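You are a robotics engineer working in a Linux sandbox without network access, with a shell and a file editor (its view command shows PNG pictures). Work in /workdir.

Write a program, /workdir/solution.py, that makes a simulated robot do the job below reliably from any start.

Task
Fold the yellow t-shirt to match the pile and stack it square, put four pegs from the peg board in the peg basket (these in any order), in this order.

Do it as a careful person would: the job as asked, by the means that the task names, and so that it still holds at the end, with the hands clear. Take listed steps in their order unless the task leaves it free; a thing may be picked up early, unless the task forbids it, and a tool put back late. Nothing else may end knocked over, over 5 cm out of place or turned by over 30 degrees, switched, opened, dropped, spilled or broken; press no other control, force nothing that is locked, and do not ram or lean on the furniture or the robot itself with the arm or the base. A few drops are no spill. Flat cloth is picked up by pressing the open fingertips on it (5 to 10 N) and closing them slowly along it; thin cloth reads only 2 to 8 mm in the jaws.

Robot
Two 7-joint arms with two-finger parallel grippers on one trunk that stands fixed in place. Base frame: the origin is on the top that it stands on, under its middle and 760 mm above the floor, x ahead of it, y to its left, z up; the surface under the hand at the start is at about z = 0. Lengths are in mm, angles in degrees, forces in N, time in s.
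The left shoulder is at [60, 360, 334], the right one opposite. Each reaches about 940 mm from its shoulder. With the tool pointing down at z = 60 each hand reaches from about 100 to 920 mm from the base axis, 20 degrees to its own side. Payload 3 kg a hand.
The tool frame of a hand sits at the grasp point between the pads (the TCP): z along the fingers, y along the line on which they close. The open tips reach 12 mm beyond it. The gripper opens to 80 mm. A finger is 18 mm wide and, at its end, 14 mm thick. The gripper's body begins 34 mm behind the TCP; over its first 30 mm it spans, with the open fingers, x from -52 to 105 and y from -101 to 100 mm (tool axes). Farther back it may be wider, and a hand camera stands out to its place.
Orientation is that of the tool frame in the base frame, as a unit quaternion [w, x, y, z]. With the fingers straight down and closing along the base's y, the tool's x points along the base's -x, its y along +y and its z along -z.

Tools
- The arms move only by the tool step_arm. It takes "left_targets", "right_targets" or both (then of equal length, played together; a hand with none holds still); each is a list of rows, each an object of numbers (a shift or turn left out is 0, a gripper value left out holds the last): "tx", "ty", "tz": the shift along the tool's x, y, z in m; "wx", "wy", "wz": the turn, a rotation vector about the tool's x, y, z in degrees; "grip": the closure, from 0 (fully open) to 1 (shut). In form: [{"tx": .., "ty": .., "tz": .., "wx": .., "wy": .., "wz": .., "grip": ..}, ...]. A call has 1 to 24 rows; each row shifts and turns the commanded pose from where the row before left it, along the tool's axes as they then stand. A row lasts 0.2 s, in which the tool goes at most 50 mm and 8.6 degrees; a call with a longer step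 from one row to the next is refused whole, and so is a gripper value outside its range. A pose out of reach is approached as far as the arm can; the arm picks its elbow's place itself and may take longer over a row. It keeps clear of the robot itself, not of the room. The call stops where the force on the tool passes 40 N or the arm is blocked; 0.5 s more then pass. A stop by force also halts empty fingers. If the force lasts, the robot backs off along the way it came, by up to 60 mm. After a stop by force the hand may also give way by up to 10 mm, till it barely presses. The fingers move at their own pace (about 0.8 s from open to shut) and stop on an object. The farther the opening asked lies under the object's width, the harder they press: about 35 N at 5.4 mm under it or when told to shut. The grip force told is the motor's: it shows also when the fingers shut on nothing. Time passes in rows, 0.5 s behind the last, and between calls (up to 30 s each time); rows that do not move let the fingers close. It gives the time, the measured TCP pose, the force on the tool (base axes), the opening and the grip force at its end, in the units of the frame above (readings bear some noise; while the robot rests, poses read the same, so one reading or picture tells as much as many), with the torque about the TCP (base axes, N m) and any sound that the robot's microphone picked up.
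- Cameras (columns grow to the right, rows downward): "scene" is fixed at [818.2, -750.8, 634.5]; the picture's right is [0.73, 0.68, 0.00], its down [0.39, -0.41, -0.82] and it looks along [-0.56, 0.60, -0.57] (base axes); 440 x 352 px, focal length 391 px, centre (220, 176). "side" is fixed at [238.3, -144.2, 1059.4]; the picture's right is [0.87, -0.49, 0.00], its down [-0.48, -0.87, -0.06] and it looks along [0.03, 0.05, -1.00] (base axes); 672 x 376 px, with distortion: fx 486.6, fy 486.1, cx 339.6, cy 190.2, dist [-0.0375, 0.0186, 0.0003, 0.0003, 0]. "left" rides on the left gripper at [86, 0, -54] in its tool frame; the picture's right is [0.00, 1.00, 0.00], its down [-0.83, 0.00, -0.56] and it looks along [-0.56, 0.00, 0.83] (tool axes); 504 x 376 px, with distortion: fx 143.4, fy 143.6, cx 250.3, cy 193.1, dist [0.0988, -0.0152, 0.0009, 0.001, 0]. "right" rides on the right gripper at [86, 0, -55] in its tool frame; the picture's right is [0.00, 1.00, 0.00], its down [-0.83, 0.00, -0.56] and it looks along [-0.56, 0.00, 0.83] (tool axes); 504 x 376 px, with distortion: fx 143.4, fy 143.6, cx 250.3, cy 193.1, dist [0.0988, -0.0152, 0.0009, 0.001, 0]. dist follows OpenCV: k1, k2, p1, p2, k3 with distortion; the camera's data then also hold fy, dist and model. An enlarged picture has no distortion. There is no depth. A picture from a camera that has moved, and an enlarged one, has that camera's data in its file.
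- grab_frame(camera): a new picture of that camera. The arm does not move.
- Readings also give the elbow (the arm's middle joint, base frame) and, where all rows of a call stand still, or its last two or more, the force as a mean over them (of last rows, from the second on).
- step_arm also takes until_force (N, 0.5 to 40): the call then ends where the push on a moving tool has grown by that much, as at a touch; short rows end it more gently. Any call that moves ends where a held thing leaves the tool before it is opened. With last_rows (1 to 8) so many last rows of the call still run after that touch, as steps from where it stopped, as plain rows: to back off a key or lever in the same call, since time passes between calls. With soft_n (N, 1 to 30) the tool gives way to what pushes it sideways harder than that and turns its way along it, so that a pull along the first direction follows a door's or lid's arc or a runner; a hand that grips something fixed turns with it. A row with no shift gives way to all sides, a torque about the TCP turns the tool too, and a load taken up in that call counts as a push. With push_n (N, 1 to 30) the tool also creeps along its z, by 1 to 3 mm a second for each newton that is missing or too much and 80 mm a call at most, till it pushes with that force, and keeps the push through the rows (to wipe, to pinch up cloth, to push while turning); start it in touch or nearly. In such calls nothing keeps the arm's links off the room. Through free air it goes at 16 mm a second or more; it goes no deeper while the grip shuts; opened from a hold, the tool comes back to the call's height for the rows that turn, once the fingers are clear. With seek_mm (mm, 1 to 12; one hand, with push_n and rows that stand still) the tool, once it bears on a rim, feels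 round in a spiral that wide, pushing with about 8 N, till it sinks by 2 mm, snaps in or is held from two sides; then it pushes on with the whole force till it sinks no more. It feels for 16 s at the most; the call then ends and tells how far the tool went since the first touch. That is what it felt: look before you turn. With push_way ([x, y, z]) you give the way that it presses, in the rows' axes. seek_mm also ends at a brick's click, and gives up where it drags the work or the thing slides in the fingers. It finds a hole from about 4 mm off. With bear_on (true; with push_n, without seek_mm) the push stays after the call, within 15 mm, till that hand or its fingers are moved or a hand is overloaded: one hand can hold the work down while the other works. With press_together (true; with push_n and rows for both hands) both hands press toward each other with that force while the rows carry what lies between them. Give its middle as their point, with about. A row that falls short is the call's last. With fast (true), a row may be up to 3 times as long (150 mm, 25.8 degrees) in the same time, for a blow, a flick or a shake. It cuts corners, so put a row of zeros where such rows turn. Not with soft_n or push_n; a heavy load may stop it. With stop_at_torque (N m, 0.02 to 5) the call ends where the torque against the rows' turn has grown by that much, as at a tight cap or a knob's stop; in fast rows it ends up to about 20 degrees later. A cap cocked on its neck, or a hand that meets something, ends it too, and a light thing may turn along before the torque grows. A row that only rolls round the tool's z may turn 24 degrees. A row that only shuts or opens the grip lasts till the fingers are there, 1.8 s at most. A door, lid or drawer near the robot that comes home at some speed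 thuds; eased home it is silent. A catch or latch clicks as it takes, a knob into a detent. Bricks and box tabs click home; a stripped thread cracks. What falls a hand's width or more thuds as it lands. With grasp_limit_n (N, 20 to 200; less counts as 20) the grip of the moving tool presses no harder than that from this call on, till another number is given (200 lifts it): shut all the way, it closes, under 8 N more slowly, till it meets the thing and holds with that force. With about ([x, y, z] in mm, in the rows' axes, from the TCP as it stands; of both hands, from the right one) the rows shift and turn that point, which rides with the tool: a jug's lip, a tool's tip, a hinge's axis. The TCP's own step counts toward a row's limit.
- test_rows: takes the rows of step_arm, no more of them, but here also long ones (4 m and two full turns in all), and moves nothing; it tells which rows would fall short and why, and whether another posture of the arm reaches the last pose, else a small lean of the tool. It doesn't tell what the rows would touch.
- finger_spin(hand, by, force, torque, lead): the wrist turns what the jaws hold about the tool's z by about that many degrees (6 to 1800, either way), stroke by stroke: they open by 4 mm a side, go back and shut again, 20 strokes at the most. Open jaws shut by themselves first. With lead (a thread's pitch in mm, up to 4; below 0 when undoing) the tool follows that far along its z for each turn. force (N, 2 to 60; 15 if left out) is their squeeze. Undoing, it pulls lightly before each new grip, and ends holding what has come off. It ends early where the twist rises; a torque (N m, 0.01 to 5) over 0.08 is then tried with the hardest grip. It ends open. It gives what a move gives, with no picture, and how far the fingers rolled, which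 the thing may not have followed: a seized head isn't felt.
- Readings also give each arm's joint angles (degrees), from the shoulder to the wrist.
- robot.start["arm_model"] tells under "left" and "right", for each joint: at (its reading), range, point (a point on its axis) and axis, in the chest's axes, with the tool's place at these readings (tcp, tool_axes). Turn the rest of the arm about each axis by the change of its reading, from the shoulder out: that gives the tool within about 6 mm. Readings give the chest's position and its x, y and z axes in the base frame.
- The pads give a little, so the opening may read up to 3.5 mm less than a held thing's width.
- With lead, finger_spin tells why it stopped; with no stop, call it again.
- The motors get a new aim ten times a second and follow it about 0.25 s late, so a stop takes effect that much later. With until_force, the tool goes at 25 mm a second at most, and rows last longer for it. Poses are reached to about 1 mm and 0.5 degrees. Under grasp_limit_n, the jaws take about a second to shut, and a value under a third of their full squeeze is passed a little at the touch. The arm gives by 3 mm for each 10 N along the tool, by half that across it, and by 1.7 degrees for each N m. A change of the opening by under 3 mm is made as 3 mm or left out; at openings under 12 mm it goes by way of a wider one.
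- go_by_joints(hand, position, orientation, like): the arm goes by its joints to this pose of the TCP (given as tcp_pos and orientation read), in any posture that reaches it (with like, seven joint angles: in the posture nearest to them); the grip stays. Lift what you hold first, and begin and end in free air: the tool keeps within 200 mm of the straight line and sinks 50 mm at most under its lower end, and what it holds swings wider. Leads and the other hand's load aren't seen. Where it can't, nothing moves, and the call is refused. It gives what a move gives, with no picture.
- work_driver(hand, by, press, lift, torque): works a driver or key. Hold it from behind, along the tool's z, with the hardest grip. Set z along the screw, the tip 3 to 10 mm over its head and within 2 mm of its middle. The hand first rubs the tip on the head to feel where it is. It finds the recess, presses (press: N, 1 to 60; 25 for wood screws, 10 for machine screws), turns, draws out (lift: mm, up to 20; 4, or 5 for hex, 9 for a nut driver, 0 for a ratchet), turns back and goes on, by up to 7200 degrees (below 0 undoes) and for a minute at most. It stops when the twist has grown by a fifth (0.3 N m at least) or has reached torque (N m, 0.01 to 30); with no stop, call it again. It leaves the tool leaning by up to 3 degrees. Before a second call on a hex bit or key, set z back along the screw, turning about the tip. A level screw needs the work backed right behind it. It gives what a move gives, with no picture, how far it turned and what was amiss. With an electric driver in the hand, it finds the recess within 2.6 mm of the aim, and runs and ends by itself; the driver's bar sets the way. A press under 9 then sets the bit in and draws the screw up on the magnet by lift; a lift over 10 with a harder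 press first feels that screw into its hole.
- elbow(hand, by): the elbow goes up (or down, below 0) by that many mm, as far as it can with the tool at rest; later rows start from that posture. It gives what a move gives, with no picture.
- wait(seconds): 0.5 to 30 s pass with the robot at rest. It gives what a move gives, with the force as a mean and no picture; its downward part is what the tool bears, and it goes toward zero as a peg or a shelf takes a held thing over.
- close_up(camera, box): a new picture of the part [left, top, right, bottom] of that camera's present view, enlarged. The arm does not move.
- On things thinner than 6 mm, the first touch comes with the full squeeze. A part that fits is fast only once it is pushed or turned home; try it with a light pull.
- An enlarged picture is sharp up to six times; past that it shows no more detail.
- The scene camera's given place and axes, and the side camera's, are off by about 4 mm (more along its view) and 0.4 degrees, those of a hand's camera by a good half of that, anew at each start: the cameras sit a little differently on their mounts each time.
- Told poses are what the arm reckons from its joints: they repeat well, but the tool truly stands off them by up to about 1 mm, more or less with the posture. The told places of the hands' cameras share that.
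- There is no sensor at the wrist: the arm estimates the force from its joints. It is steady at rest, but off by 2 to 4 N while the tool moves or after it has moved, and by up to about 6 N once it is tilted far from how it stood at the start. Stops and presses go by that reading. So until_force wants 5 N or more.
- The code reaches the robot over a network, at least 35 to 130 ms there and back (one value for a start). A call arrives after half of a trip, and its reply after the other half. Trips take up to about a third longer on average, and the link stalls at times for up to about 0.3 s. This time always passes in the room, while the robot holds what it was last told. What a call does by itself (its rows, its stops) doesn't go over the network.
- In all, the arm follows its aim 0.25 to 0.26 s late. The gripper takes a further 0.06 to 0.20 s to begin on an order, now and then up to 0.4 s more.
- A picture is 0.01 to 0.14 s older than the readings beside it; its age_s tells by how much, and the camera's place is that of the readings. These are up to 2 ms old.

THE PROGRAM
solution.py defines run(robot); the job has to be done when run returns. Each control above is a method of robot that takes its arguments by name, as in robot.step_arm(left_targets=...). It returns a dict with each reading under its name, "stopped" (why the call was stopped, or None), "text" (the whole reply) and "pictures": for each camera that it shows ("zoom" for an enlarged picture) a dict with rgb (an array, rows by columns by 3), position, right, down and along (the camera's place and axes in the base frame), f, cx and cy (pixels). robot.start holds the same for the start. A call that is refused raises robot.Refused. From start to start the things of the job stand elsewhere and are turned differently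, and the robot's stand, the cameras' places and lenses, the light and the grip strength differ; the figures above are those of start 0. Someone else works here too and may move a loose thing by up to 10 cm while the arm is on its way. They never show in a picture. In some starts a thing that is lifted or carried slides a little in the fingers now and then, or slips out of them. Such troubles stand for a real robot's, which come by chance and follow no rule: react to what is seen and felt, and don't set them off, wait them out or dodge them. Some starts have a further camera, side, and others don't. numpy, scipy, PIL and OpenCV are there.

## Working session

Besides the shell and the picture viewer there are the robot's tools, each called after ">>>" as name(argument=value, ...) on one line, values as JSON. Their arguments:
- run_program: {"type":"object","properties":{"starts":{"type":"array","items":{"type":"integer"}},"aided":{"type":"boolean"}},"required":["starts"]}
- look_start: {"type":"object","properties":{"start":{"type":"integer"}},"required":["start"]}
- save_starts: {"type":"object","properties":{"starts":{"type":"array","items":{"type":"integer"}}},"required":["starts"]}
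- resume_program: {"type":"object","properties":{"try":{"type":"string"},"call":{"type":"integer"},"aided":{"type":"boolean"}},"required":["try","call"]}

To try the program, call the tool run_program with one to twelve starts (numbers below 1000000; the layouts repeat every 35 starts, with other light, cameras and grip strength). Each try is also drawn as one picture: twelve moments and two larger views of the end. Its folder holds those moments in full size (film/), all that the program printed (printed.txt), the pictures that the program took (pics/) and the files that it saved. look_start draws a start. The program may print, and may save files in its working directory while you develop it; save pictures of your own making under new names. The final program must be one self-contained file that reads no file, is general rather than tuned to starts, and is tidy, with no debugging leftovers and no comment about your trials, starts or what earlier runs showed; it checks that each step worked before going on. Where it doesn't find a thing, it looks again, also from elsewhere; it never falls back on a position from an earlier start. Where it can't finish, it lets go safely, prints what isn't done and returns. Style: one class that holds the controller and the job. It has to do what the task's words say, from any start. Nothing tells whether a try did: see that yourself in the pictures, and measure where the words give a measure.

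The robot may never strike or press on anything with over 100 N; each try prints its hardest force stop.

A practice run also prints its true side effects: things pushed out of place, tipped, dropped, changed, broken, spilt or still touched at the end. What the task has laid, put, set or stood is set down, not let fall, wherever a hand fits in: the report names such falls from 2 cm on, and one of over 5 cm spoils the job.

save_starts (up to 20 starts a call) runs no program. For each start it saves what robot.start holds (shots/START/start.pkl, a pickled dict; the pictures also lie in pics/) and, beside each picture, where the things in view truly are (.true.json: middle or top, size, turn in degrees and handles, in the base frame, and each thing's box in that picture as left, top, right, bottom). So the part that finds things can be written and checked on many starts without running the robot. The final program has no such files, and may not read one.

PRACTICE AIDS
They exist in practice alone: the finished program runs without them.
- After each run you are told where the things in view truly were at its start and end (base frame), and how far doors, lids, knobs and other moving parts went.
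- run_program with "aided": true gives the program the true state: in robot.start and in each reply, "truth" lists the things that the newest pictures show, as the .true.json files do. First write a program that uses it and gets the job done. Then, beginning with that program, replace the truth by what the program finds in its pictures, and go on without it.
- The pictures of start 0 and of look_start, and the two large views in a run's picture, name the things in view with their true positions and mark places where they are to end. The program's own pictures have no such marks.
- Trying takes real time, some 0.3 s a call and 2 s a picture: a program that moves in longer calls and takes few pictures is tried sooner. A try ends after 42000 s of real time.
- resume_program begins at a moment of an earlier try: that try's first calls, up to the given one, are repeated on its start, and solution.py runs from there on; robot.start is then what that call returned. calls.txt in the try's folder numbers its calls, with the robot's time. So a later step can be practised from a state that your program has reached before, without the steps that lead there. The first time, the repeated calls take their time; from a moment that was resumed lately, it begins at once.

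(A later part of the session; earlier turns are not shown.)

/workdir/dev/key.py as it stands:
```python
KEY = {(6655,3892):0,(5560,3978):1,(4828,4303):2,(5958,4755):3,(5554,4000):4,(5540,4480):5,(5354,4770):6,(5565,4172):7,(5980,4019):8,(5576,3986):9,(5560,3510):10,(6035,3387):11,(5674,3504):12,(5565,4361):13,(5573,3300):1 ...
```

```bash
cd /workdir; cat src/b_move.py
```

```text
class Job:
    """The controller of the two arms, and the job that they do. A step that fails raises RuntimeError."""

    def __init__(self, robot):
        self.robot = robot
        self.pose, self.yaw, self.lean = {}, {}, {}
        self.shut = dict.fromkeys(HANDS, False)
        self.read(robot.start)
        self.edge = self.things = self.room = self.lane = self.red = self.leaf = self.basket = None
        self.mid = self.toe = 0.0
        self.ends, self.newer, self.hem_lays, self.turned = None, 0, 0, False
        self.shunned, self.missed = [], []

    # Moving the arms

    def read(self, reply):
        self.reading = reply
        for hand in HANDS:
            frame = Rotation.from_quat(np.roll(reply[hand + '_orientation'], -1)).as_matrix()
            self.pose[hand] = np.array(reply[hand + '_tcp_pos'], float), frame
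            self.lean[hand] = unit(frame[:2, 2]) * np.degrees(np.arccos(np.clip(-frame[2, 2], -1, 1)))
            closing = frame[:, 1] @ attitude(0, self.lean[hand])
            self.yaw[hand] = wrap(angle([closing[1], closing[0]]), -SIDE[hand] * 90)

    def tcp(self, hand):
        return self.pose[hand][0]

    def opening(self, hand):
        return self.reading[hand + '_gripper_width']

    def holds(self, hand):
        return self.shut[hand] and self.opening(hand) > 0.5 and self.reading[hand + '_grip_force'] > 2

    def play(self, tracks, **options):
        """Runs rows of (position, tool axes, opening) for each hand. Tells whether a wanted touch ended them."""
        for first in range(0, max(map(len, tracks.values())), 24):
            call, goals = dict(options), {}
            for hand, track in tracks.items():
                pos, frame = self.pose[hand]
                rows = call[hand + '_targets'] = []
                for next_pos, next_frame, gap in track[first:first + 24]:
                    shift = (next_pos - pos) @ frame / 1000
                    turn = Rotation.from_matrix(frame.T @ next_frame).as_rotvec(degrees=True)
                    if norm(shift) > 0.049 or norm(turn) > 8.4:
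                        call['fast'] = True
                    rows.append(dict(zip(('tx', 'ty', 'tz', 'wx', 'wy', 'wz'), np.r_[shift, turn].round(7).tolist())))
                    if gap is not None:
                        rows[-1]['grip'], self.shut[hand] = 1 - gap / 80, gap < 2
                    pos, frame = next_pos, next_frame
                goals[hand] = pos
            try:
                self.read(self.robot.step_arm(**call))
            except self.robot.Refused as refusal:
                raise RuntimeError(refusal) from None
            self.note('step', {k: v for k, v in call.items() if 'targets' not in k}, len(rows), goals)
            stopped = self.reading['stopped']
            if stopped and 'as was asked' in stopped:
                return True
            if stopped:
                raise RuntimeError(stopped)
            if 'push_n' not in options and any(norm(self.tcp(hand) - goals[hand]) > 15 for hand in tracks):
                raise RuntimeError('an arm fell short of its goal')
        return False

    def go(self, *legs, **options):
        """Runs straight legs, each {hand: dict(pos, yaw, lean, gap), 'speed': mm/s, 'rows': the fewest rows}."""
        tracks = {hand: [] for hand in HANDS if any(hand in leg for leg in legs)}
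        now = {hand: np.r_[self.tcp(hand), self.yaw[hand], self.lean[hand]] for hand in tracks}
        for leg in legs:
            goals, rows = dict(now), leg.get('rows', 1)
            for hand in tracks:
                goal = leg.get(hand, {})
                if 'pos' in goal:
                    lean = reachable(hand, goal['pos'], goal.get('lean', (0, 0)))
                    goals[hand] = np.r_[goal['pos'], goal.get('yaw', now[hand][3]), lean]
                step = goals[hand] - now[hand]
                rows = max(rows, int(np.ceil(max(norm(step[:3]) / (0.2 * leg.get('speed', 450)), norm(step[3:]) / 17))))
            for hand, track in tracks.items():
                for row in np.linspace(now[hand], goals[hand], rows + 1)[1:]:
                    lean = reachable(hand, row[:3], row[4:]) if (goals[hand] != now[hand]).any() else row[4:]
                    track.append((row[:3], attitude(row[3], lean), leg.get(hand, {}).get('gap')))
            now = goals
        return self.play(tracks, **options)

    def shifted(self, hands, by, speed):
        return dict({hand: dict(pos=self.tcp(hand) + by, lean=self.lean[hand]) for hand in hands}, speed=speed)

    def set_jaws(self, hands, gap):
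        self.go({hand: dict(gap=gap) for hand in hands})

    def repose(self, hand, pos, yaw, lean=(0, 0), gap=None):
        """Goes to a pose by the joints, ending with the elbow upright."""
        bearing = angle(pos[:2] - SHOULDER[hand])
        like = np.array([-SIDE[hand] * bearing, 15, 0, 125, 0, 50, SIDE[hand] * (yaw - bearing)])
        turn = np.roll(Rotation.from_matrix(attitude(yaw, reachable(hand, pos, lean))).as_quat(), 1)
        try:
            self.read(self.robot.go_by_joints(hand=hand, position=np.asarray(pos, float).tolist(),
                                              orientation=turn.tolist(), like=like.tolist()))
            self.note('step', 'joints', hand, {hand: pos})
        except self.robot.Refused:
            self.note('refused', hand, pos)
            return
        if gap is not None and abs(self.opening(hand) - gap) > 3:
            self.set_jaws([hand], gap)

    def travel(self, *legs, twist=75):
        """Moves empty hands through free air, and mends the posture of an arm that has twisted on the way."""
        goals = {hand: legs[-1][hand] for hand in HANDS if hand in legs[-1]}
        try:
            self.go(*legs)
        except RuntimeError:
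            if self.reading['stopped']:
                raise
        for _ in range(2):
            for hand, goal in goals.items():
                joints = self.reading[hand + '_joint angles']
                if norm(self.tcp(hand) - goal['pos']) > 15 or abs(joints[2]) > twist or abs(joints[4]) > 75:
                    self.repose(hand, **goal)
            if all(norm(self.tcp(hand) - goal['pos']) <= 15 for hand, goal in goals.items()):
                return
        raise RuntimeError('a hand cannot get to its place')

    @staticmethod
    def above(hand, spot, z=140):
        """A place over a spot, moved away from the hand's shoulder where the arm would be cramped."""
        least = SHOULDER[hand][0] + np.sqrt(max(335 ** 2 - (spot[1] - SHOULDER[hand][1]) ** 2, 0))
        return np.array([np.clip(least, spot[0], spot[0] + 80), spot[1], z])

    @staticmethod
    def parked(hand):
        return dict(pos=np.array([400, SIDE[hand] * 400, 340]), yaw=-SIDE[hand] * 80, gap=40)

    def clear(self, **goals):
        """Lifts the hands off the work and takes them to their goals; a hand without a goal is parked."""
        goals = {hand: goals.get(hand, self.parked(hand)) for hand in HANDS}
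        if all(norm(self.tcp(hand) - goal['pos']) < 10 for hand, goal in goals.items()):
            return
        low, legs = [hand for hand in HANDS if self.tcp(hand)[2] < 135], []
        if low:
            legs = [self.shifted(low, (0, 0, 35), 200), {h: dict(pos=self.above(h, self.tcp(h), 180)) for h in low}]
        if self.tcp('left')[1] - self.tcp('right')[1] < 140 or self.tcp('right')[1] > 0:
            apart = {h: np.clip(self.tcp(h) * (1, SIDE[h], 1), (290, 170, 280), (500, 900, 900)) for h in HANDS}
            legs.append({hand: dict(pos=pos * (1, SIDE[hand], 1)) for hand, pos in apart.items()})
        self.travel(*legs, goals)

    # Looking

    def photo(self, hand, points):
        """An enlarged picture of the part of a hand camera's view that holds the points, without the fingers."""
        pos, frame = self.pose[hand]
        camera = dict(self.robot.start['pictures'][hand], position=pos + frame @ (86, 0, -54.5), right=frame[:, 1],
                      down=frame @ (-0.827, 0, -0.562), along=frame @ (-0.562, 0, 0.827))
        pixels = project(camera, points)
        low = np.clip(np.nanmin(pixels, 0), 2, (440, 160))
        high = np.clip(np.nanmax(pixels, 0), low + 40, (502, 230))
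        reply = self.robot.close_up(camera=hand, box=np.r_[low, high].astype(int).tolist())
        self.saw(reply)
        return reply['pictures']['zoom']

    def overhead(self, middle, z, half_x, half_y):
        """A picture taken straight above a place by the left hand, with the right hand out of the way."""
        self.clear(left=dict(pos=at(np.subtract(middle, (20, 10)), z), yaw=-90, lean=(0, 15), gap=40))
        return self.photo('left', box(middle, half_x, half_y))

    def map_things(self, things):
        """Notes what stands on the table besides the shirt, the room round it, and the free lane in the middle."""
        self.things = np.any([*parts(things & (X > 150) & (X < self.edge - 12), 400), np.zeros_like(things)], 0)
        self.room = CELL * (ndi.distance_transform_edt(~self.things) - ndi.distance_transform_edt(self.things))
        sides = Y[self.things & (X > 350)]
        self.lane = sides[sides < self.mid].max(initial=-300), sides[sides > self.mid].min(initial=300)
        self.mid = np.clip(np.mean(self.lane), -100, 100)

    def survey(self):
        """Finds the table's far edge and the things round the crumpled shirt."""
        for middle in (360, 0), (420, -60), (400, 80):
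            image, seen = flatten(self.overhead(middle, 560, 300, 480), 5)
            warm, blue, yellow, red = tones(image, seen)
            heap = find_cloth(yellow, red)
            if heap is not None:
                rest = grow(warm | blue, 2, -2) & ~grow(heap, 22)
                rim = rest & (abs(Y) < 100) & (X > 480)
                if area(rim) > 800:
                    self.edge = np.median(X[rim])
                    self.map_things(rest)
                    self.note('edge', self.edge, 'lane', *self.lane)
                    self.keep('survey', image=image, mask=self.things)
                    return
        raise RuntimeError('the shirt and the edge of the table are not found')

    def look(self, z=6):
        """The shirt's outline on the table. Also notes its print, and where the other things stand now."""
        for middle, width in ((360, self.mid), 320), ((360, self.mid), 520), ((400, 220), 420), ((400, -160), 420):
            pic = self.overhead(middle, 560, 300, width)
            image, seen = flatten(pic, z)
            warm, blue, yellow, red = tones(image, seen)
            cloth = find_cloth(yellow & (X < self.edge + 30), red)
            if cloth is not None and (width > 400 or seen[grow(cloth, 6)].all()):
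                self.map_things(np.where(seen & ~grow(cloth, 12), grow(warm | blue, -2, 2), self.things))
                self.red = grow(cloth, -4) & red
                self.leaf = grow(cloth, -6) & grow(self.red, 30) & (image[..., 1] > image[..., 0])
                self.show(pic, image, cloth)
                return cloth
        raise RuntimeError('the shirt is not found')

    def find_pile(self):
        """Middle and direction of the folded shirts."""
        near = np.array([390.0, 320.0])
        for shift in (0, 0), (0, 0), (60, -90), (40, 90):
            pic = self.overhead(near + shift, 480, 230, 230)
            image, seen = flatten(pic, PILE_TOP - 4)
            piles = parts(grow(tones(image, seen)[1] & (X < self.edge), 2, -6, 4), 15000)
            if piles:
                pile = min(piles, key=lambda part: norm(GRID[part].mean(0) - near))
                near, way, size = rectangle(pile, 0, 44)
                self.note('pile', near, way, size, self.thing('folded blue'))
                self.keep('pile', pic, image, pile)
                if seen[grow(pile, 6)].all() and abs(size - PILE_SIZE + 18).max() < 25:
                    return near - 3 * heading(way), way
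        raise RuntimeError('the pile is not found')
```

```bash
cd /workdir; cat src/c_cloth.py
```

```text
    # Handling cloth

    def crowding(self, pos, yaw, lean):
        """How deep the gripper's body would dip into a thing as high as the basket, beside the shirt."""
        body = pos + BODY @ attitude(yaw, lean).T
        return np.max((RIM + 6 - body[:, 2]) * (sample(self.room, body[:, :2]) < 15), initial=0)

    def pinch(self, spots, gap, z=22, lean=(0, 0), twist=75):
        """Pinches up the cloth at {hand: (spot, yaw)}."""
        leans = {}
        for hand, (spot, yaw) in spots.items():
            tilts = [reachable(hand, at(spot, z), lean + tilt @ axes(yaw), heading(yaw))
                     for tilt in itertools.product((0, -8, 8, -14, 14), (0, -5, 5))]
            leans[hand] = min(tilts, key=lambda tilt: self.crowding(at(spot, 16), yaw, tilt) + 0.2 * norm(tilt - lean))
        tight = any(sample(self.room, spot) < 50 or self.crowding(at(spot, 16), yaw, leans[hand]) > 0
                    for hand, (spot, yaw) in spots.items())

        def down_to(height, speed):
            return dict({h: dict(pos=at(spots[h][0], height), lean=leans[h]) for h in spots}, speed=speed)

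        self.travel({hand: dict(pos=self.above(hand, spot), yaw=yaw, lean=leans[hand], gap=gap)
                     for hand, (spot, yaw) in spots.items()}, twist=twist)
        if tight:
            self.go(down_to(72, 250))
            if self.go(down_to(z, 25), until_force=5) and max(self.tcp(hand)[2] for hand in spots) > z + 22:
                raise RuntimeError('something is in the way of a hand')
        else:
            self.go(down_to(z + 26, 250), down_to(z, 80))
        empty = list(spots)
        for wider in 0, 8, 14:
            if wider:
                self.note('MISSED', empty)
                self.set_jaws(empty, gap + wider)
            with contextlib.suppress(RuntimeError):
                self.play({hand: [(*self.pose[hand], g) for g in 4 * [gap + wider] + [0]] for hand in empty}, push_n=7)
                weak = [hand for hand in empty if self.holds(hand) and self.reading[hand + '_grip_force'] < 7.5]
                if weak:
                    self.note('WEAK', weak)
                    self.go(*({hand: dict(gap=g) for hand in weak} for g in (1.6, 0)))
            empty = [hand for hand in spots if not self.holds(hand)]
            if not empty:
                return
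        raise RuntimeError('the cloth is not caught')

    def check_hold(self, hands=HANDS):
        if not all(map(self.holds, hands)):
            raise RuntimeError('the cloth has slipped')

    def line(self, middle, direction, length, z, lean=(0, 0), **more):
        """A leg that puts the hands at the ends of a level line, the left hand at the end that it points to."""
        return dict({hand: dict(pos=at(middle + SIDE[hand] * length / 2 * heading(direction), z), lean=lean,
                                yaw=direction - 90 - SIDE[hand] * (90 - self.toe)) for hand in HANDS}, **more)

    def span(self):
        """Middle, direction and length of the line between the hands."""
        left, right = self.tcp('left')[:2], self.tcp('right')[:2]
        return (left + right) / 2, wrap(angle(left - right), 90), norm(left - right)

    def hoist(self, left, right, gap, goal, turn_to):
        """Pinches the shirt at two spots and lifts it until it hangs free, with the hands' middle over goal."""
        direction = wrap(angle(left - right), 90)
        self.toe = 52 if norm(left - right) > 250 and max(left[0], right[0]) < 235 else 0
        self.shunned += [left, right]
        self.pinch(dict(left=(left, direction - 180 + self.toe), right=(right, direction - self.toe)), gap)
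        middle, direction, length = self.span()
        middle[0] = np.clip(240, middle[0], middle[0] + 60)
        self.go(*(self.line(middle + (goal - middle) * t * t, direction + (turn_to - direction) * t, length,
                            120 + 365 * t, speed=400 if t else 300) for t in np.linspace(0, 1, 4)))
        self.check_hold()
        self.shunned = []

    def stretch(self, most):
        """Draws the hands apart until the cloth between them is taut; gives a length that just keeps it so."""
        middle, direction, length = self.span()
        if length > most - 8:
            return min(length, most + 8)
        taut = self.go(self.line(middle, direction, most, self.tcp('left')[2], speed=25), until_force=5)
        self.check_hold()
        return self.span()[2] - (30 if taut else 0)

    def put_down(self, gap):
        self.ends = [self.tcp(hand)[:2] for hand in HANDS]
        self.set_jaws(HANDS, gap)

    def trail(self, hand):
        """Lays what one hand holds along the middle of the lane."""
        up = dict(pos=self.above(hand, self.tcp(hand), max(self.tcp(hand)[2], 470)))
        self.go({hand: up, 'speed': 300}, {OTHER[hand]: self.parked(OTHER[hand])},
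                {hand: dict(pos=at((260, self.mid), 440), yaw=-SIDE[hand] * 90), 'speed': 300},
                {hand: dict(pos=at((self.edge - 90, self.mid), 60)), 'speed': 250})
        self.set_jaws([hand], 36)

    def recover(self):
        """After a failed step, puts down whatever cloth the hands still hold."""
        self.ends, self.hem_lays, self.turned = None, 0, False
        held = [hand for hand in HANDS if self.holds(hand) and self.tcp(hand)[2] > 110]
        try:
            if len(held) == 1:
                self.trail(*held)
            elif held:
                middle, length = np.array([380, self.mid]), min(self.span()[2], 300)
                self.go(self.line(middle - (80, 0), 90, length, max(self.tcp('left')[2], 300), speed=300),
                        self.line(middle + (80, 0), 90, length, 70, speed=250))
        finally:
            self.set_jaws(HANDS, 36)

    # Opening the shirt out

    def usable(self, spots):
        """Which spots the hands can get at and have not just failed at."""
        spots = np.asarray(spots)
        fine = (sample(self.room, spots) > 16) & (spots[..., 0] > 140) & (spots[..., 0] < self.edge - 8)
        return np.all([fine, *(norm(spots - spot, axis=-1) > 35 for spot in self.shunned)], 0)

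    def extremities(self, cloth):
        """Two spots to spread the shirt by: what hung lowest and what was taken last, else the two farthest out."""
        tips = [(inward(cloth, tip, 16), 150 * bluntness) for tip, bluntness in corners(cloth)]
        tips = [tip for tip in tips if self.usable(tip[0])]
        if self.ends and len(tips) > 1:
            across = heading(angle(self.ends[0] - self.ends[1]) + 90)
            lowest = max(tips, key=lambda tip: abs((tip[0] - self.ends[0]) @ across) - tip[1])[0]
            for end in self.ends[self.newer], self.ends[1 - self.newer]:
                taken = min(tips, key=lambda tip: norm(tip[0] - end) + tip[1])[0]
                if 160 < norm(taken - lowest) < 480:
                    return lowest, taken
        ring = np.array([inward(cloth, point, 17) for point in outline(cloth)[::3]])
        ring = ring[self.usable(ring)]
        if len(ring):
            reach = norm(ring - GRID[cloth].mean(0), axis=1)
            first = ring[reach.argmax()]
            partners = abs(norm(ring - first, axis=1) - 300) < 138
            if partners.any():
                return first, ring[(reach * partners).argmax()]
        return None

    def spread(self, first, second):
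        """Holds the shirt up taut by two spots and lays it down away from the robot."""
        lengthwise = abs(first[1] - second[1]) < 0.3 * norm(first - second)
        swap = (first[0] > second[0]) == (first[1] + second[1] > 0) if lengthwise else first[1] < second[1]
        self.hoist(*((second, first) if swap else (first, second)), 36, (240, self.mid / 2), 90)
        length = min(self.stretch(480), 462)
        near, high = np.interp(length, (300, 490), (150, 200)), np.interp(length, (300, 490), (430, 340))
        far, low = self.edge - 45, np.interp(length, (300, 360), (35, 70))
        self.go(self.line((near, self.mid / 2), 90, length, high + 40, speed=250),
                self.line((near + 15, self.mid / 2), 90, length, high, speed=250),
                self.line((far - 50, self.mid), 90, length, low + 60, speed=280),
                self.line((far, self.mid), 90, min(length, max(np.ptp(self.lane) - 50, 300)), low, speed=200))
        self.put_down(36)
        self.newer, self.hem_lays, self.turned = int(swap), 0, False

    def toss(self, cloth):
        """Takes the shirt by one spot and trails it along the lane, so that it falls in a new way."""
        depth = np.minimum(CELL * ndi.distance_transform_edt(cloth), 25) + np.minimum(self.room, 120) / 4
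        spot = GRID[cloth][(depth[cloth] + 50 * self.usable(GRID[cloth])).argmax()]
        hand = 'left' if spot[1] > -120 else 'right'
        self.shunned.append(spot)
        self.clear()
        self.pinch({hand: (spot, -SIDE[hand] * 90)}, 40, z=26)
        self.trail(hand)
        self.ends, self.hem_lays, self.turned, self.shunned = None, 0, False, []

    def turn(self, left, right):
        """Lays the hem down along the lane, so that the hands can take it the other way round."""
        direction = 0 if self.mid < 0 else 180
        middle, onward = np.array([390, self.mid]), heading(direction + 90)
        self.hoist(left, right, 30, middle - 60 * onward, direction)
        length = self.span()[2]
        self.go(*(self.line(middle + way * onward, direction, length, z, speed=speed)
                  for way, z, speed in ((-110, 330, 300), (40, 105, 250), (100, 28, 200))))
        self.put_down(30)
        self.turned = True

    def lay_by_hem(self, left, right):
        """Draws the shirt in over the table's edge by its hem, to lie where its sleeves have most room."""
        def fit(place):
            shape = (near, place[0]) + np.r_[SHIRT, SHIRT * (1, -1)] @ axes(place[1])
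            return np.minimum(sample(self.room, shape), 50).sum() - 0.1 * abs(place[0]) - abs(place[1])

        near = max(self.edge - 412, 175)
        y, way = max(itertools.product(range(-45, 46, 5), range(-10, 11, 2)), key=fit)
        self.note('lay at', near, y, way)

        def line(ahead, z, speed):
            return self.line((near, y) + ahead * heading(way), way + 90, length, z, speed=speed)

        self.hoist(left, right, 30, (near, y) + 360 * heading(way), way + 90)
        length = self.stretch(292)
        hang = 420 + VARY('drag', 50)
        self.go(line(hang + 15, 470, 250), line(hang, 390, 200), line(55, 80, 250), line(0, 26, 150))
        self.put_down(30)
        self.hem_lays, self.turned = self.hem_lays + 1, False

    def flat(self, cloth, shape):
        """Whether the outline is that of a smooth shirt; a little more is allowed after each laying."""
        slack = np.clip(self.hem_lays - 1, 0, 2)
        return (285 - 6 * slack < shape['width'] < 335 and 395 - 6 * slack < shape['length'] < 445
                and shape['misfit'] < 4.8 + slack and abs(shape['skew']) < 22 + 7 * slack
                and area(cloth) > 118000 - 3000 * slack)

    def find_hem(self, cloth):
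        """The corners that most likely end the hem, the way into the shirt, and the shirt's pattern if it is flat."""
        found = []
        for unlike, p, q, way in straight_ends(cloth):
            middle = (p + q) / 2
            if unlike > 0.42:
                continue
            shape = pattern(cloth, middle, way) if ((GRID[cloth] - middle) @ heading(way)).max() > 335 else None
            parallel = self.ends and abs(wrap(angle(p - q) - angle(self.ends[0] - self.ends[1]), 0, 180)) < 25
            from_hands = abs((middle - np.mean(self.ends, 0)) @ heading(way)) if parallel else np.nan
            self.note('pair', p, q, 'unlike %.2f' % unlike, from_hands, shape)
            if self.turned:
                if from_hands < 60:
                    found.append((unlike, p, q, way, None))
            elif shape and self.flat(cloth, shape):
                found.append((unlike - 1, p, q, way, shape))
            elif self.hem_lays < 4:
                if shape and shape['length'] > 345 and shape['width'] < 335 and shape['misfit'] < 7:
                    found.append((unlike + shape['misfit'] / 25 - 0.35, p, q, way, None))
                elif from_hands > 130 and not (shape and shape['width'] > 345):
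                    found.append((unlike, p, q, way, None))
        if self.turned and not found:
            ring = outline(cloth)
            p, q = (ring[norm(ring - end, axis=1).argmin()] for end in self.ends)
            found.append((0, p, q, angle(p - q) + 90, None))
        return min(found, key=lambda hem: hem[0])[1:] if found else None

    def face_up(self, cloth, way):
        """Whether the front is up at the hem: the print shows, and not upside down on a part folded back."""
        if np.ptp(GRID[cloth] @ heading(way)) > 370:
            return area(self.red) > 800
        back = area(self.leaf) > 12 and (GRID[self.leaf].mean(0) - GRID[self.red].mean(0)) @ heading(way) < 0
        return area(self.red) > 1400 and not back

    def shake(self, cloth, hem):
        """Takes one step toward a flat shirt, by its hem where that is known and can be got at."""
        if hem:
            left, right = (inward(cloth, corner, 14) for corner in hem[:2])
            if self.turned:
                swap = norm(left - self.ends[0]) < norm(right - self.ends[0])
            else:
                swap = (heading(angle(left - right) - 90) @ heading(hem[2]) < 0) != self.face_up(cloth, hem[2])
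            left, right = (right, left) if swap else (left, right)
            if self.usable([left, right]).all():
                self.keep('hem', marks=[left, right], ends=self.ends)
                if self.turned or abs(wrap(angle(left - right) - 90)) < 108:
                    return self.lay_by_hem(left, right)
                return self.turn(right, left)
        spots = self.extremities(cloth)
        self.keep('spread', marks=spots or (), ends=self.ends)
        return self.spread(*spots) if spots and len(self.shunned) < 6 else self.toss(cloth)

    def open_out(self):
        """Works the shirt until it lies flat, face down, collar away from the robot; gives outline and pattern."""
        for _ in range(VARY('looks', 18)):
            cloth = self.look()
            hem = self.find_hem(cloth)
            self.note('look', 'red', area(self.red), 'leaf', area(self.leaf), 'hem', hem)
            if hem and hem[3] and area(self.red) < 500 and abs(wrap(hem[2])) < 22 and self.hem_lays:
                return cloth, hem[3]
            try:
                self.shake(cloth, hem)
            except RuntimeError:
                self.blame()
                self.recover()
        raise RuntimeError('the shirt does not come open')

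    # Folding and stacking

    def turn_over(self, goals, lean, draw):
        """Carries what the hands hold through an arc to {hand: goal}, and draws the fingers off it."""
        starts = {hand: self.tcp(hand)[:2] for hand in goals}
        runs = {hand: goals[hand] - start for hand, start in starts.items()}

        def arc(hand, t):
            z = 18 + (VARY('drop', 30) - 18) * t / np.pi + 0.42 * norm(runs[hand]) * np.sin(t)
            return dict(pos=at(starts[hand] + runs[hand] * (1 - np.cos(t)) / 2, z), lean=lean * min(t / 2, 1))

        self.go(*(dict({hand: arc(hand, t) for hand in goals}, speed=160)
                  for t in np.radians([30, 60, 90, 125, 155, 180])))
        self.set_jaws(goals, 14)
        self.go(dict({hand: dict(pos=at(goals[hand] + draw * unit(runs[hand]), VARY('drop', 30) + VARY('rise', 8)), lean=lean)
                      for hand in goals}, speed=100))

    def tuck_sleeves(self, cloth, hem, way):
        """Folds the sleeves onto the back, so that the sides will cover them. Gives the new outline."""
        for attempt in range(3):
            ring, spots, goals = outline(cloth), {}, {}
            for hand in HANDS:
                frame = np.array([heading(way), SIDE[hand] * heading(way + 90)])
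                v, u = frame @ (ring - hem).T
                beyond = (u > (205 if attempt else VARY('sleeve', 183))) & (sample(self.room, ring) > 8 + 12 * attempt)
                if beyond.any():
                    spots[hand] = inward(cloth, ring[beyond][(u + 0.3 * v)[beyond].argmax()], 16), way - SIDE[hand] * 90
                    goals[hand] = hem + (VARY('tv', 355), VARY('tu', 116)) @ frame
            if not spots:
                break
            self.keep('tuck', marks=[spot for spot, _ in spots.values()])
            try:
                if len(spots) == 1:
                    self.clear()
                self.pinch(spots, 30)
                self.turn_over(goals, np.zeros(2), 18)
            except RuntimeError:
                self.blame()
                self.set_jaws(HANDS, 30)
            cloth = self.look(10)
        return cloth

    def fold_side(self, hand, cloth, hem, way):
        """Folds in the side toward that hand, which takes the shoulder while the other takes the hem's corner."""
        along, out = heading(way), SIDE[hand] * heading(way + 90)
        for attempt in range(4):
            ring = outline(cloth)
            u, v = (ring - hem) @ out, (ring - hem) @ along
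            beyond = u > FOLD + 22
            if not beyond.any():
                return cloth
            beyond &= sample(self.room, ring) > 12 + 14 * attempt
            spots, low, high = {}, beyond & (v < 200), beyond & (v >= 200)
            if high.any():
                corner = ring[high][(u + 0.5 * v)[high].argmax()] - VARY('below', 20) * along - 8 * out
                spots[hand] = corner, way - SIDE[hand] * VARY('cross', 0)
            if low.any():
                corner = ring[low][(u - 0.5 * v)[low].argmax()] + 16 * along - 7 * out
                if all(norm(corner - spot) > 250 for spot, _ in spots.values()):
                    spots[OTHER[hand]] = corner, way + SIDE[hand] * 180
            if not spots:
                break
            self.keep('flip', marks=[spot for spot, _ in spots.values()])
            goals = {h: spot - max(2 * ((spot - hem) @ out - FOLD) - (VARY('slack', 18) if h == hand else 14), 24) * out
                     for h, (spot, _) in spots.items()}
            try:
                if len(spots) == 1:
                    self.clear()
                self.pinch(spots, 30, z=24)
                self.turn_over(goals, 20 * out, VARY('off', 28))
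            except RuntimeError:
                self.blame()
                self.set_jaws(HANDS, 30)
            cloth = self.look(12)
        if ((outline(cloth) - hem) @ out).max() > FOLD + 26:
            raise RuntimeError('a side does not stay folded in')
        return cloth

    def shoulders(self, cloth, way):
        """Where to take the folded strip: a spot and a yaw for each hand."""
        middle, way, (length, width) = rectangle(cloth, way, 12)
        v, u = axes(way) @ (outline(cloth) - middle).T
        top = np.median(v[(abs(u) < 72) & (v > 120)]) if length > VARY('least', 375) else 0
        chest = u[abs(v - top + 55) < 20]
        self.note('strip', middle, way, length, width, top, chest.min(), chest.max())
        spots = {hand: (middle + (top - VARY('v', 24), (chest.min() + chest.max()) / 2 + SIDE[hand] * VARY('u', 70)) @ axes(way),
                        way - SIDE[hand] * 90) for hand in HANDS}
        self.keep('strip', marks=[spot for spot, _ in spots.values()])
        if not top or abs(width - 188) > VARY('width', 24):
            raise RuntimeError('the folded strip has the wrong size')
        return spots

    def lift_strip(self, spots, way):
        """Takes the folded strip by its shoulders and lifts it until it hangs free."""
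        along, self.toe = heading(way), 0
        self.pinch(spots, VARY('gap', 40), z=28, lean=-VARY('tilt', 5) * along, twist=35)
        middle, direction, length = self.span()
        self.go(self.line(middle - 40 * along, direction, length, 170, speed=200),
                self.line(middle - 200 * along, direction, length, PILE_TOP + 435, speed=250))
        self.check_hold()
        self.zoom('hang', [*self.span()[0], 280])

    def lay_on_pile(self, pile, way):
        """Sets the hem on the pile, lays half of the strip out away from the robot and the other half back over it."""
        along, (middle, direction, length) = heading(way), self.span()
        near, end = pile - PILE_SIZE[0] / 2 * along, VARY('end', 42)
        finish = {hand: at(near + (end - 15) * along + SIDE[hand] * length / 2 * heading(way + 90), 110) for hand in HANDS}
        lean = max(norm(reachable(hand, pos, way=-along)) for hand, pos in finish.items())
        low = VARY('low', 38) + 1.35 * max(lean - 10, 0)
        self.note('lean', lean, 'low', low)

        def line(ahead, height, share=0.0, **more):
            return self.line(near + ahead * along, way + 90, length, PILE_TOP + height, -share * lean * along, **more)

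        land = VARY('land', 122)
        self.go(self.line((middle + near + 130 * along) / 2, (direction + way + 90) / 2, length, PILE_TOP + 440, speed=220),
                line(land - 10, 430, speed=160), line(land - 10, 430, rows=2))
        self.check_hold()
        self.spy('over', pile)
        self.go(line(land, 392, speed=120), line(218 + land / 2, 146 + land / 2, speed=200),
                line(168 + land / 2, 155, speed=200), line(end + 60, 65 + low * 0.8, 0.5, speed=200),
                line(end + 15, low + 18, 1, speed=120), line(end, low, 1, speed=100))
        self.spy('down', pile)
        self.set_jaws(HANDS, VARY('loose', 16))
        self.go(line(end - VARY('draw', 22), low, 1, speed=100))
        self.go(self.shifted(HANDS, (0, 0, 45), 200), line(130, 230, speed=300))

    def stack_faults(self, pile, way):
        """By how many mm the stacked shirt misses being neat: 0 where it is."""
        pic = self.overhead(pile, 480, 230, 230)
        image, seen = flatten(pic, PILE_TOP + 16)
        _, blue, yellow, red = tones(image, seen)
        cloth = find_cloth(yellow, red)
        self.keep('stack', pic, image, cloth)
        if cloth is None:
            return np.inf
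        cloth = grow(cloth, -2)
        middle, direction, size = rectangle(cloth, way, 15)
        shape = middle + np.array(box((0, 0), *size / 2))[:, :2] @ axes(direction)
        edges = abs(abs((shape - pile) @ axes(way).T) - PILE_SIZE / 2).max()
        sticking_out = (abs((outline(cloth) - middle) @ axes(direction).T) - size / 2).max()
        self.note('stack', (middle - pile) @ axes(way).T, direction - way, size, 'edges', edges, 'out', sticking_out, 'red', area(cloth & red), (GRID[cloth & red].mean(0) - middle) @ axes(direction).T)
        self.portrait(pile, way)
        if area(cloth & red) < 800 or area(grow(blue, -4) & ~grow(cloth, 26) & (X < self.edge)) > 600:
            return np.inf
        return max(edges - 22, abs(size - PILE_SIZE).max() - 22, sticking_out - 14, 0)

    def take_back(self, pile, way):
        """Takes the stacked shirt off the pile by its top layer and lays it in the lane again."""
        spot = pile + 50 * heading(way)
        self.clear(left=dict(pos=at(spot, 200), yaw=way - 90, gap=30))
        self.go(dict(left=dict(pos=at(spot, PILE_TOP + 62)), speed=150))
        self.play(dict(left=[(*self.pose['left'], gap) for gap in 10 * [30] + [0]]), push_n=5)
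        self.check_hold(['left'])
        self.trail('left')

    def fold_shirt(self):
        """Folds and stacks the shirt, and begins anew if it comes out untidy. Tells whether it is neat."""
        self.survey()
        for left_over in range(VARY('attempts', 4))[::-1]:
            try:
                cloth, shape = self.open_out()
                cloth = self.tuck_sleeves(cloth, shape['hem'], shape['way'])
                for hand in HANDS:
                    cloth = self.fold_side(hand, cloth, shape['hem'], shape['way'])
                spots = self.shoulders(cloth, shape['way'])
                pile = self.find_pile()
                self.lift_strip(spots, shape['way'])
                self.lay_on_pile(*pile)
                faults = self.stack_faults(*pile)
                if not faults or not left_over or VARY('once', False):
                    return not faults
                self.take_back(*pile)
            except RuntimeError:
                self.blame()
            self.recover()
        return False
```

```bash
cd /workdir; cat src/d_pegs.py; cat dev/v14.py; cat build.py; ls dev runs
```

```text
    # The pegs

    def view_pegs(self, over):
        """A picture taken by the right hand with its camera over a place."""
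        self.clear(right=dict(pos=at(over + (-40, 70), 330), yaw=90, lean=(0, -20), gap=34))
        return self.photo('right', box(over - (130, 0), 270, 250))

    def free_table(self, grid):
        """The cells of a plan where a peg could lie outside the basket."""
        outside = (abs((grid - self.basket[0]) @ axes(self.basket[1]).T) > BASKET_HALF + 13).any(2)
        return outside & (grid[..., 0] < self.edge - 20)

    def locate_basket(self, near):
        """Finds the basket from right above it; gives that picture."""
        for shift in (0, 0), (0, 0), (0, 0), (-60, 100), (0, -100), (-120, 0):
            pic = self.view_pegs(near + shift)
            found = find_basket(pic, near + shift, 150, np.arange(0, 180, 4), self.edge)
            self.note('basket', found, self.thing('peg basket'))
            if found and norm(found[0] - near - shift) < 35:
                self.basket = found
                return pic
            near = found[0] if found else near
        raise RuntimeError('the basket is not found')

    def loose_pegs(self, pic, thorough):
        """The pegs outside the basket, looked for in that picture and, if thorough, from other places."""
        for over in None, (400, -330), (430, -130), (430, -500):
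            middle = self.basket[0] - (130, 0) if over is None else np.array(over) - (100, 0)
            pic = pic if over is None else self.view_pegs(np.array(over))
            grid = patch(middle, 250, CELL)
            pegs = find_pegs(pic, grid, self.free_table(grid), np.arange(0, 180, 5))
            self.note('pegs', pegs)
            self.keep('pegs', pic)
            pegs = [peg for peg in pegs if len(self.failures(peg[1])) < 6]
            if pegs or not thorough:
                return pegs
        return []

    def failures(self, middle):
        """The hands that have failed at a peg there."""
        return [hand for hand, spot in self.missed if norm(spot - middle) < 20]

    def easiest(self, pegs):
        """The peg to take next, and the others."""
        def trouble(i):
            score, middle, direction = pegs[i]
            crowded = finger_room(middle, direction, 34, pegs[:i] + pegs[i + 1:]) < 2
            return 2 * (score < 0.5) + len(self.failures(middle)) + crowded, -norm(middle - SHOULDER['right'])

        first = min(range(len(pegs)), key=trouble)
        return pegs[first][1:], pegs[:first] + pegs[first + 1:]

    def plan_grasp(self, middle, direction, others, hands):
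        """The best way to take a peg: hand, spot, yaw, lean, opening, and whether it suits the basket as it is held."""
        plans = []
        for hand, flip, skew, offset in itertools.product(hands, (0, 180), (0, -25, 25, -45, 45), (0, -14, 14, -26, 26)):
            yaw = wrap(direction + flip + skew, -SIDE[hand] * 90)
            pos = at(middle + offset * heading(direction), 25)
            gap = 34 + 0.6 * abs(skew)
            risk = 50 * self.failures(middle).count(hand) + 70 * (finger_room(pos[:2], yaw, gap, others) < 2)
            for pitch, roll in itertools.product(range(-35, 36, 5), (0, -9, 9)):
                lean = (pitch, roll) @ axes(yaw)
                body = pos + BODY @ attitude(yaw, lean).T
                over_basket = (abs((body[:, :2] - self.basket[0]) @ axes(self.basket[1]).T) < BASKET_HALF + 12).all(1)
                faults = (strain(hand, pos, lean), (32 + 22 * over_basket - body[:, 2]).max(),
                          95 - norm(body[:, :2] - SHOULDER['right'], axis=1).min(),
                          abs(wrap(yaw - angle(middle - SHOULDER[hand]))) - 150, abs(yaw + SIDE[hand] * 90) - 150)
                direct = hand == 'right' and pitch == 0 and abs(offset) < 20 and not skew
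                cost = (10 * np.maximum(faults, 0).sum() + 30 * (not direct) + risk + abs(roll)
                        + (abs(pitch) + abs(offset) + 2 * abs(skew)) / 3 + abs(yaw + SIDE[hand] * 90) / 30)
                plans.append((cost, hand, pos[:2], yaw, lean, gap, direct))
        self.note('plan', *min(plans, key=lambda plan: plan[0]))
        return min(plans, key=lambda plan: plan[0])[1:]

    def take_peg(self, middle, direction, others):
        """Looks at a peg from close by, grips it and lifts it; gives the plan by which it was taken."""
        hand, spot, yaw, lean, gap, _ = self.plan_grasp(middle, direction, others, HANDS)
        trial = hand, middle
        try:
            aside = dict(right=dict(pos=np.array([560, -470, 480]), yaw=80)) if hand == 'left' else {}
            if aside:
                self.clear(**aside)
            self.clear(**aside, **{hand: dict(pos=self.above(hand, spot, 135), yaw=yaw, lean=lean, gap=gap)})
            pic, grid = self.photo(hand, box(middle, 110, 110)), patch(middle, 110, 1.0)
            pegs = find_pegs(pic, grid, self.free_table(grid), direction + np.arange(-21, 22, 3))
            self.note('close', pegs, self.nearest_peg(middle))
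            self.keep('close', pic)
            pegs = [peg[1:] for peg in pegs if (abs((peg[1] - middle) @ axes(direction).T) < (45, 20)).all()]
            if not pegs:
                trial = None, middle
                raise RuntimeError('the peg is not where it was seen')
            hand, spot, yaw, lean, gap, _ = plan = self.plan_grasp(*pegs[0], others, [hand])
            self.travel({hand: dict(pos=self.above(hand, spot, 135), yaw=yaw, lean=lean, gap=gap)})
            self.go(*({hand: dict(pos=at(spot, z), lean=lean), 'speed': speed} for z, speed in ((70, 200), (44, 70))))
            if self.go({hand: dict(pos=at(spot, 14), lean=lean), 'speed': 12}, until_force=5):
                if self.tcp(hand)[2] > 42:
                    raise RuntimeError('a finger has landed on something')
                self.go(self.shifted([hand], (0, 0, 1), 50))
            self.set_jaws([hand], 0)
            if not 9 < self.opening(hand) < 21:
                raise RuntimeError('the peg is not in the jaws')
        except RuntimeError:
            self.missed.append(trial)
            raise
        self.go(self.shifted([hand], (0, 0, 50), 150))
        return plan

    def set_down(self, hand, spot, yaw, lean, start, floor):
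        """Lowers the held peg until it touches, and lets go of it."""
        self.go({hand: dict(pos=at(spot, 90), yaw=yaw, lean=lean), 'speed': 250},
                {hand: dict(pos=at(spot, start), lean=lean), 'speed': 100})
        if self.opening(hand) < 5:
            raise RuntimeError('the peg has slipped')
        self.go({hand: dict(pos=at(spot, floor + 10), lean=lean), 'speed': 20}, until_force=5)
        self.note('set down', self.tcp(hand))
        self.go(self.shifted([hand], (0, 0, 1), 50), {hand: dict(gap=26)})
        self.go(self.shifted([hand], (0, 0, 60), 150))

    def put_in_basket(self, count):
        """Lays the held peg in the basket: two side by side, then two across them."""
        def slot():
            way = self.basket[1] + 90 * (count % 4 > 1)
            spot = self.basket[0] + (20 if count % 2 else -20) * heading(way + 90)
            return spot, wrap(way, 60, 180)

        spot, yaw = slot()
        self.go(dict(right=dict(pos=self.above('right', self.tcp('right'), 95)), speed=250),
                dict(right=dict(pos=at(self.basket[0], 120), yaw=yaw), speed=300))
        pic = self.photo('right', box(self.basket[0], 200, 200))
        found = find_basket(pic, self.basket[0], 20, self.basket[1] + np.arange(-8, 9, 2), self.edge)
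        self.note('recheck', found, self.thing('peg basket'))
        self.keep('recheck', pic)
        if found and norm(found[0] - self.basket[0]) < 14:
            self.basket = found
        else:
            self.go(dict(right=dict(pos=at(self.basket[0] + (-40, 70), 330), yaw=90, lean=(0, -20)), speed=300))
            found = find_basket(self.photo('right', box(self.basket[0], 250, 250)), self.basket[0], 130,
                                np.arange(0, 180, 4), self.edge)
            if not found:
                raise RuntimeError('the basket is not where it was seen')
            self.basket = found
        self.set_down('right', *slot(), (0, 0), 66, 5)

    def open_spot(self):
        """A bare place on the table that both hands reach with ease."""
        cost = norm(GRID - (400, -40), axis=2) + 20 * np.maximum(75 - self.room, 0) + 1e4 * (X > self.edge - 70)
        return GRID.reshape(-1, 2)[cost.argmin()]

    def drop_peg(self):
        """After a failed step, sets down a peg that is still held."""
        for hand in HANDS:
            if self.holds(hand) and self.tcp(hand)[2] > 60:
                self.go(self.shifted([hand], (0, 0, max(95 - self.tcp(hand)[2], 1)), 150))
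                self.set_down(hand, self.open_spot(), self.yaw[hand], self.lean[hand], 45, 0)
            elif self.shut[hand]:
                self.set_jaws([hand], 26)

    def basket_pegs(self):
        """Puts the pegs in the basket, first moving into the open those that lie too near the arm. Gives the count."""
        image, seen = flatten(self.overhead((360, -100), 560, 300, 480), 5)
        warm, blue, *_ = tones(image, seen)
        self.map_things(grow(warm | blue, 2, -4, 2))
        right_side = GRID[self.things & (Y < -190) & (X > 400)]
        near = right_side.mean(0) if len(right_side) else np.array([450.0, -330.0])
        count, moved = 0, []
        for _ in range(24):
            try:
                pegs, moved = moved or self.loose_pegs(self.locate_basket(near), count < 4), []
                near = self.basket[0]
                if not pegs or count >= 4 and pegs[0][0] < 0.5:
                    break
                peg, others = self.easiest(pegs)
                hand, spot, yaw, lean, _, direct = self.take_peg(*peg, others)
                if direct:
                    self.put_in_basket(count)
                    count += 1
                else:
                    place = self.open_spot()
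                    self.set_down(hand, place, yaw, lean, 40, 0)
                    self.missed = [miss for miss in self.missed if norm(miss[1] - place) > 50]
                    moved = [(1, place + peg[0] - spot, peg[1])]
            except RuntimeError:
                self.blame()
                self.drop_peg()
        return count

    def run(self):
        """Does the two steps in their order and leaves the hands clear; prints what is not done."""
        try:
            if not self.fold_shirt():
                print('Not done: the shirt does not lie neatly on the pile.')
        except RuntimeError as trouble:
            print(f'Not done: the shirt is not stacked ({trouble}).')
        try:
            count = self.basket_pegs() if self.edge else 0
            if count < 4:
                print(f'Not done: only {count} of the four pegs were set down in the basket.')
        except RuntimeError as trouble:
            print(f'Not done: the pegs are not all in the basket ({trouble}).')
        try:
            self.clear()
        except RuntimeError as trouble:
            print(f'Not done: the hands are not parked ({trouble}).')


def run(robot):
    Job(robot).run()
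def variant(st):
    v={1:{},3:dict(sleeve=205),15:{},18:dict(cross=90),24:dict(tv=370),25:dict(tilt=0),28:dict(off=12,rise=20),30:dict(cross=90,sleeve=205),26:dict(tu=128),34:dict(drop=36),9:{},2:{}}.get(st,{})
    return dict(v,once=True,attempts=1,looks=6,width=45,least=350)
def main(j):
    try: j.fold_shirt()
    except RuntimeError: j.blame()
    j.note('END')
    if time.time()-j.t0<3300: print('pegs',j.basket_pegs())
    j.clear()
"""build.py final | dev [variants.py]"""
import sys, re
src = open('/workdir/src/a_geo.py').read() + '\n\n' + ''.join(open(f'/workdir/src/{n}.py').read() for n in ('b_move', 'c_cloth', 'd_pegs'))
if sys.argv[1] == 'final':
    src = re.sub(r"^ *self\.(note|keep|saw|show|blame|zoom|spy|portrait)\(.*\n", '', src, flags=re.M)
    src = re.sub(r" or VARY\('once', False\)", '', src)
    src = re.sub(r"VARY\('\w+', ([^()]+)\)", r'\1', src)
    out = sys.argv[2] if len(sys.argv) > 2 else '/workdir/solution.py'
else:
    src = src.replace('class Job:', open('/workdir/dev/hooks.py').read() + open('/workdir/dev/key.py').read() + '\nclass Job(Debug):')
    src = src[:src.index('def run(robot):')] + open(sys.argv[2]).read() + '''
def run(robot):
    st = KEY.get((round(robot.start['left_tcp_pos'][0]*10), round(robot.start['right_tcp_pos'][0]*10)))
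    CHOICE.update(variant(st)); j = Job(robot); j.note('variant', st, CHOICE)
    try: main(j)
    except Exception:
        j.note(traceback.format_exc()); print('crash')
'''
    out = '/workdir/solution.py'
compile(src, 'solution.py', 'exec'); open(out, 'w').write(src); print(len(src.split('\n')), 'lines')
dev:
core.py
core_old.py
dbg.py
e1.py
e2.py
e3.py
e4.py
e5.py
e6.py
e7.py
e8.py
fake.py
hooks.py
key.py
kin.py
lib0.py
tv.py
v13.py
v14.py
v_pegs.py
view.py

runs:
002_start1
004_start0
005_start0
005_start1
005_start4
005_start6
006_start0
006_start1
006_start10
006_start15
006_start19
006_start2
006_start20
006_start23
006_start28
006_start30
006_start4
006_start9
007_start0
007_start1
007_start10
007_start2
007_start21
007_start24
007_start26
007_start31
007_start4
007_start9
008_start0
008_start1
008_start10
008_start2
008_start21
008_start24
008_start26
008_start3
008_start31
008_start4
008_start6
008_start9
009_start0
009_start1
009_start15
009_start16
009_start18
009_start19
009_start2
009_start24
009_start25
009_start27
009_start3
009_start8
010_start0
010_start15
010_start16
010_start2
010_start21
010_start23
010_start24
010_start26
010_start30
010_start31
010_start4
010_start9
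011_start0
011_start1
011_start15
011_start16
011_start18
011_start19
011_start2
011_start24
011_start25
011_start27
011_start3
011_start8
012_start0
012_start11
012_start12
012_start2
012_start20
012_start24
012_start25
012_start27
012_start33
012_start34
012_start4
012_start9
013_start0
013_start1
013_start15
013_start16
013_start19
013_start2
013_start24
013_start26
013_start27
013_start33
013_start8
013_start9
014_start1
014_start15
014_start18
014_start2
014_start24
014_start25
014_start26
014_start28
014_start3
014_start30
014_start34
014_start9
```

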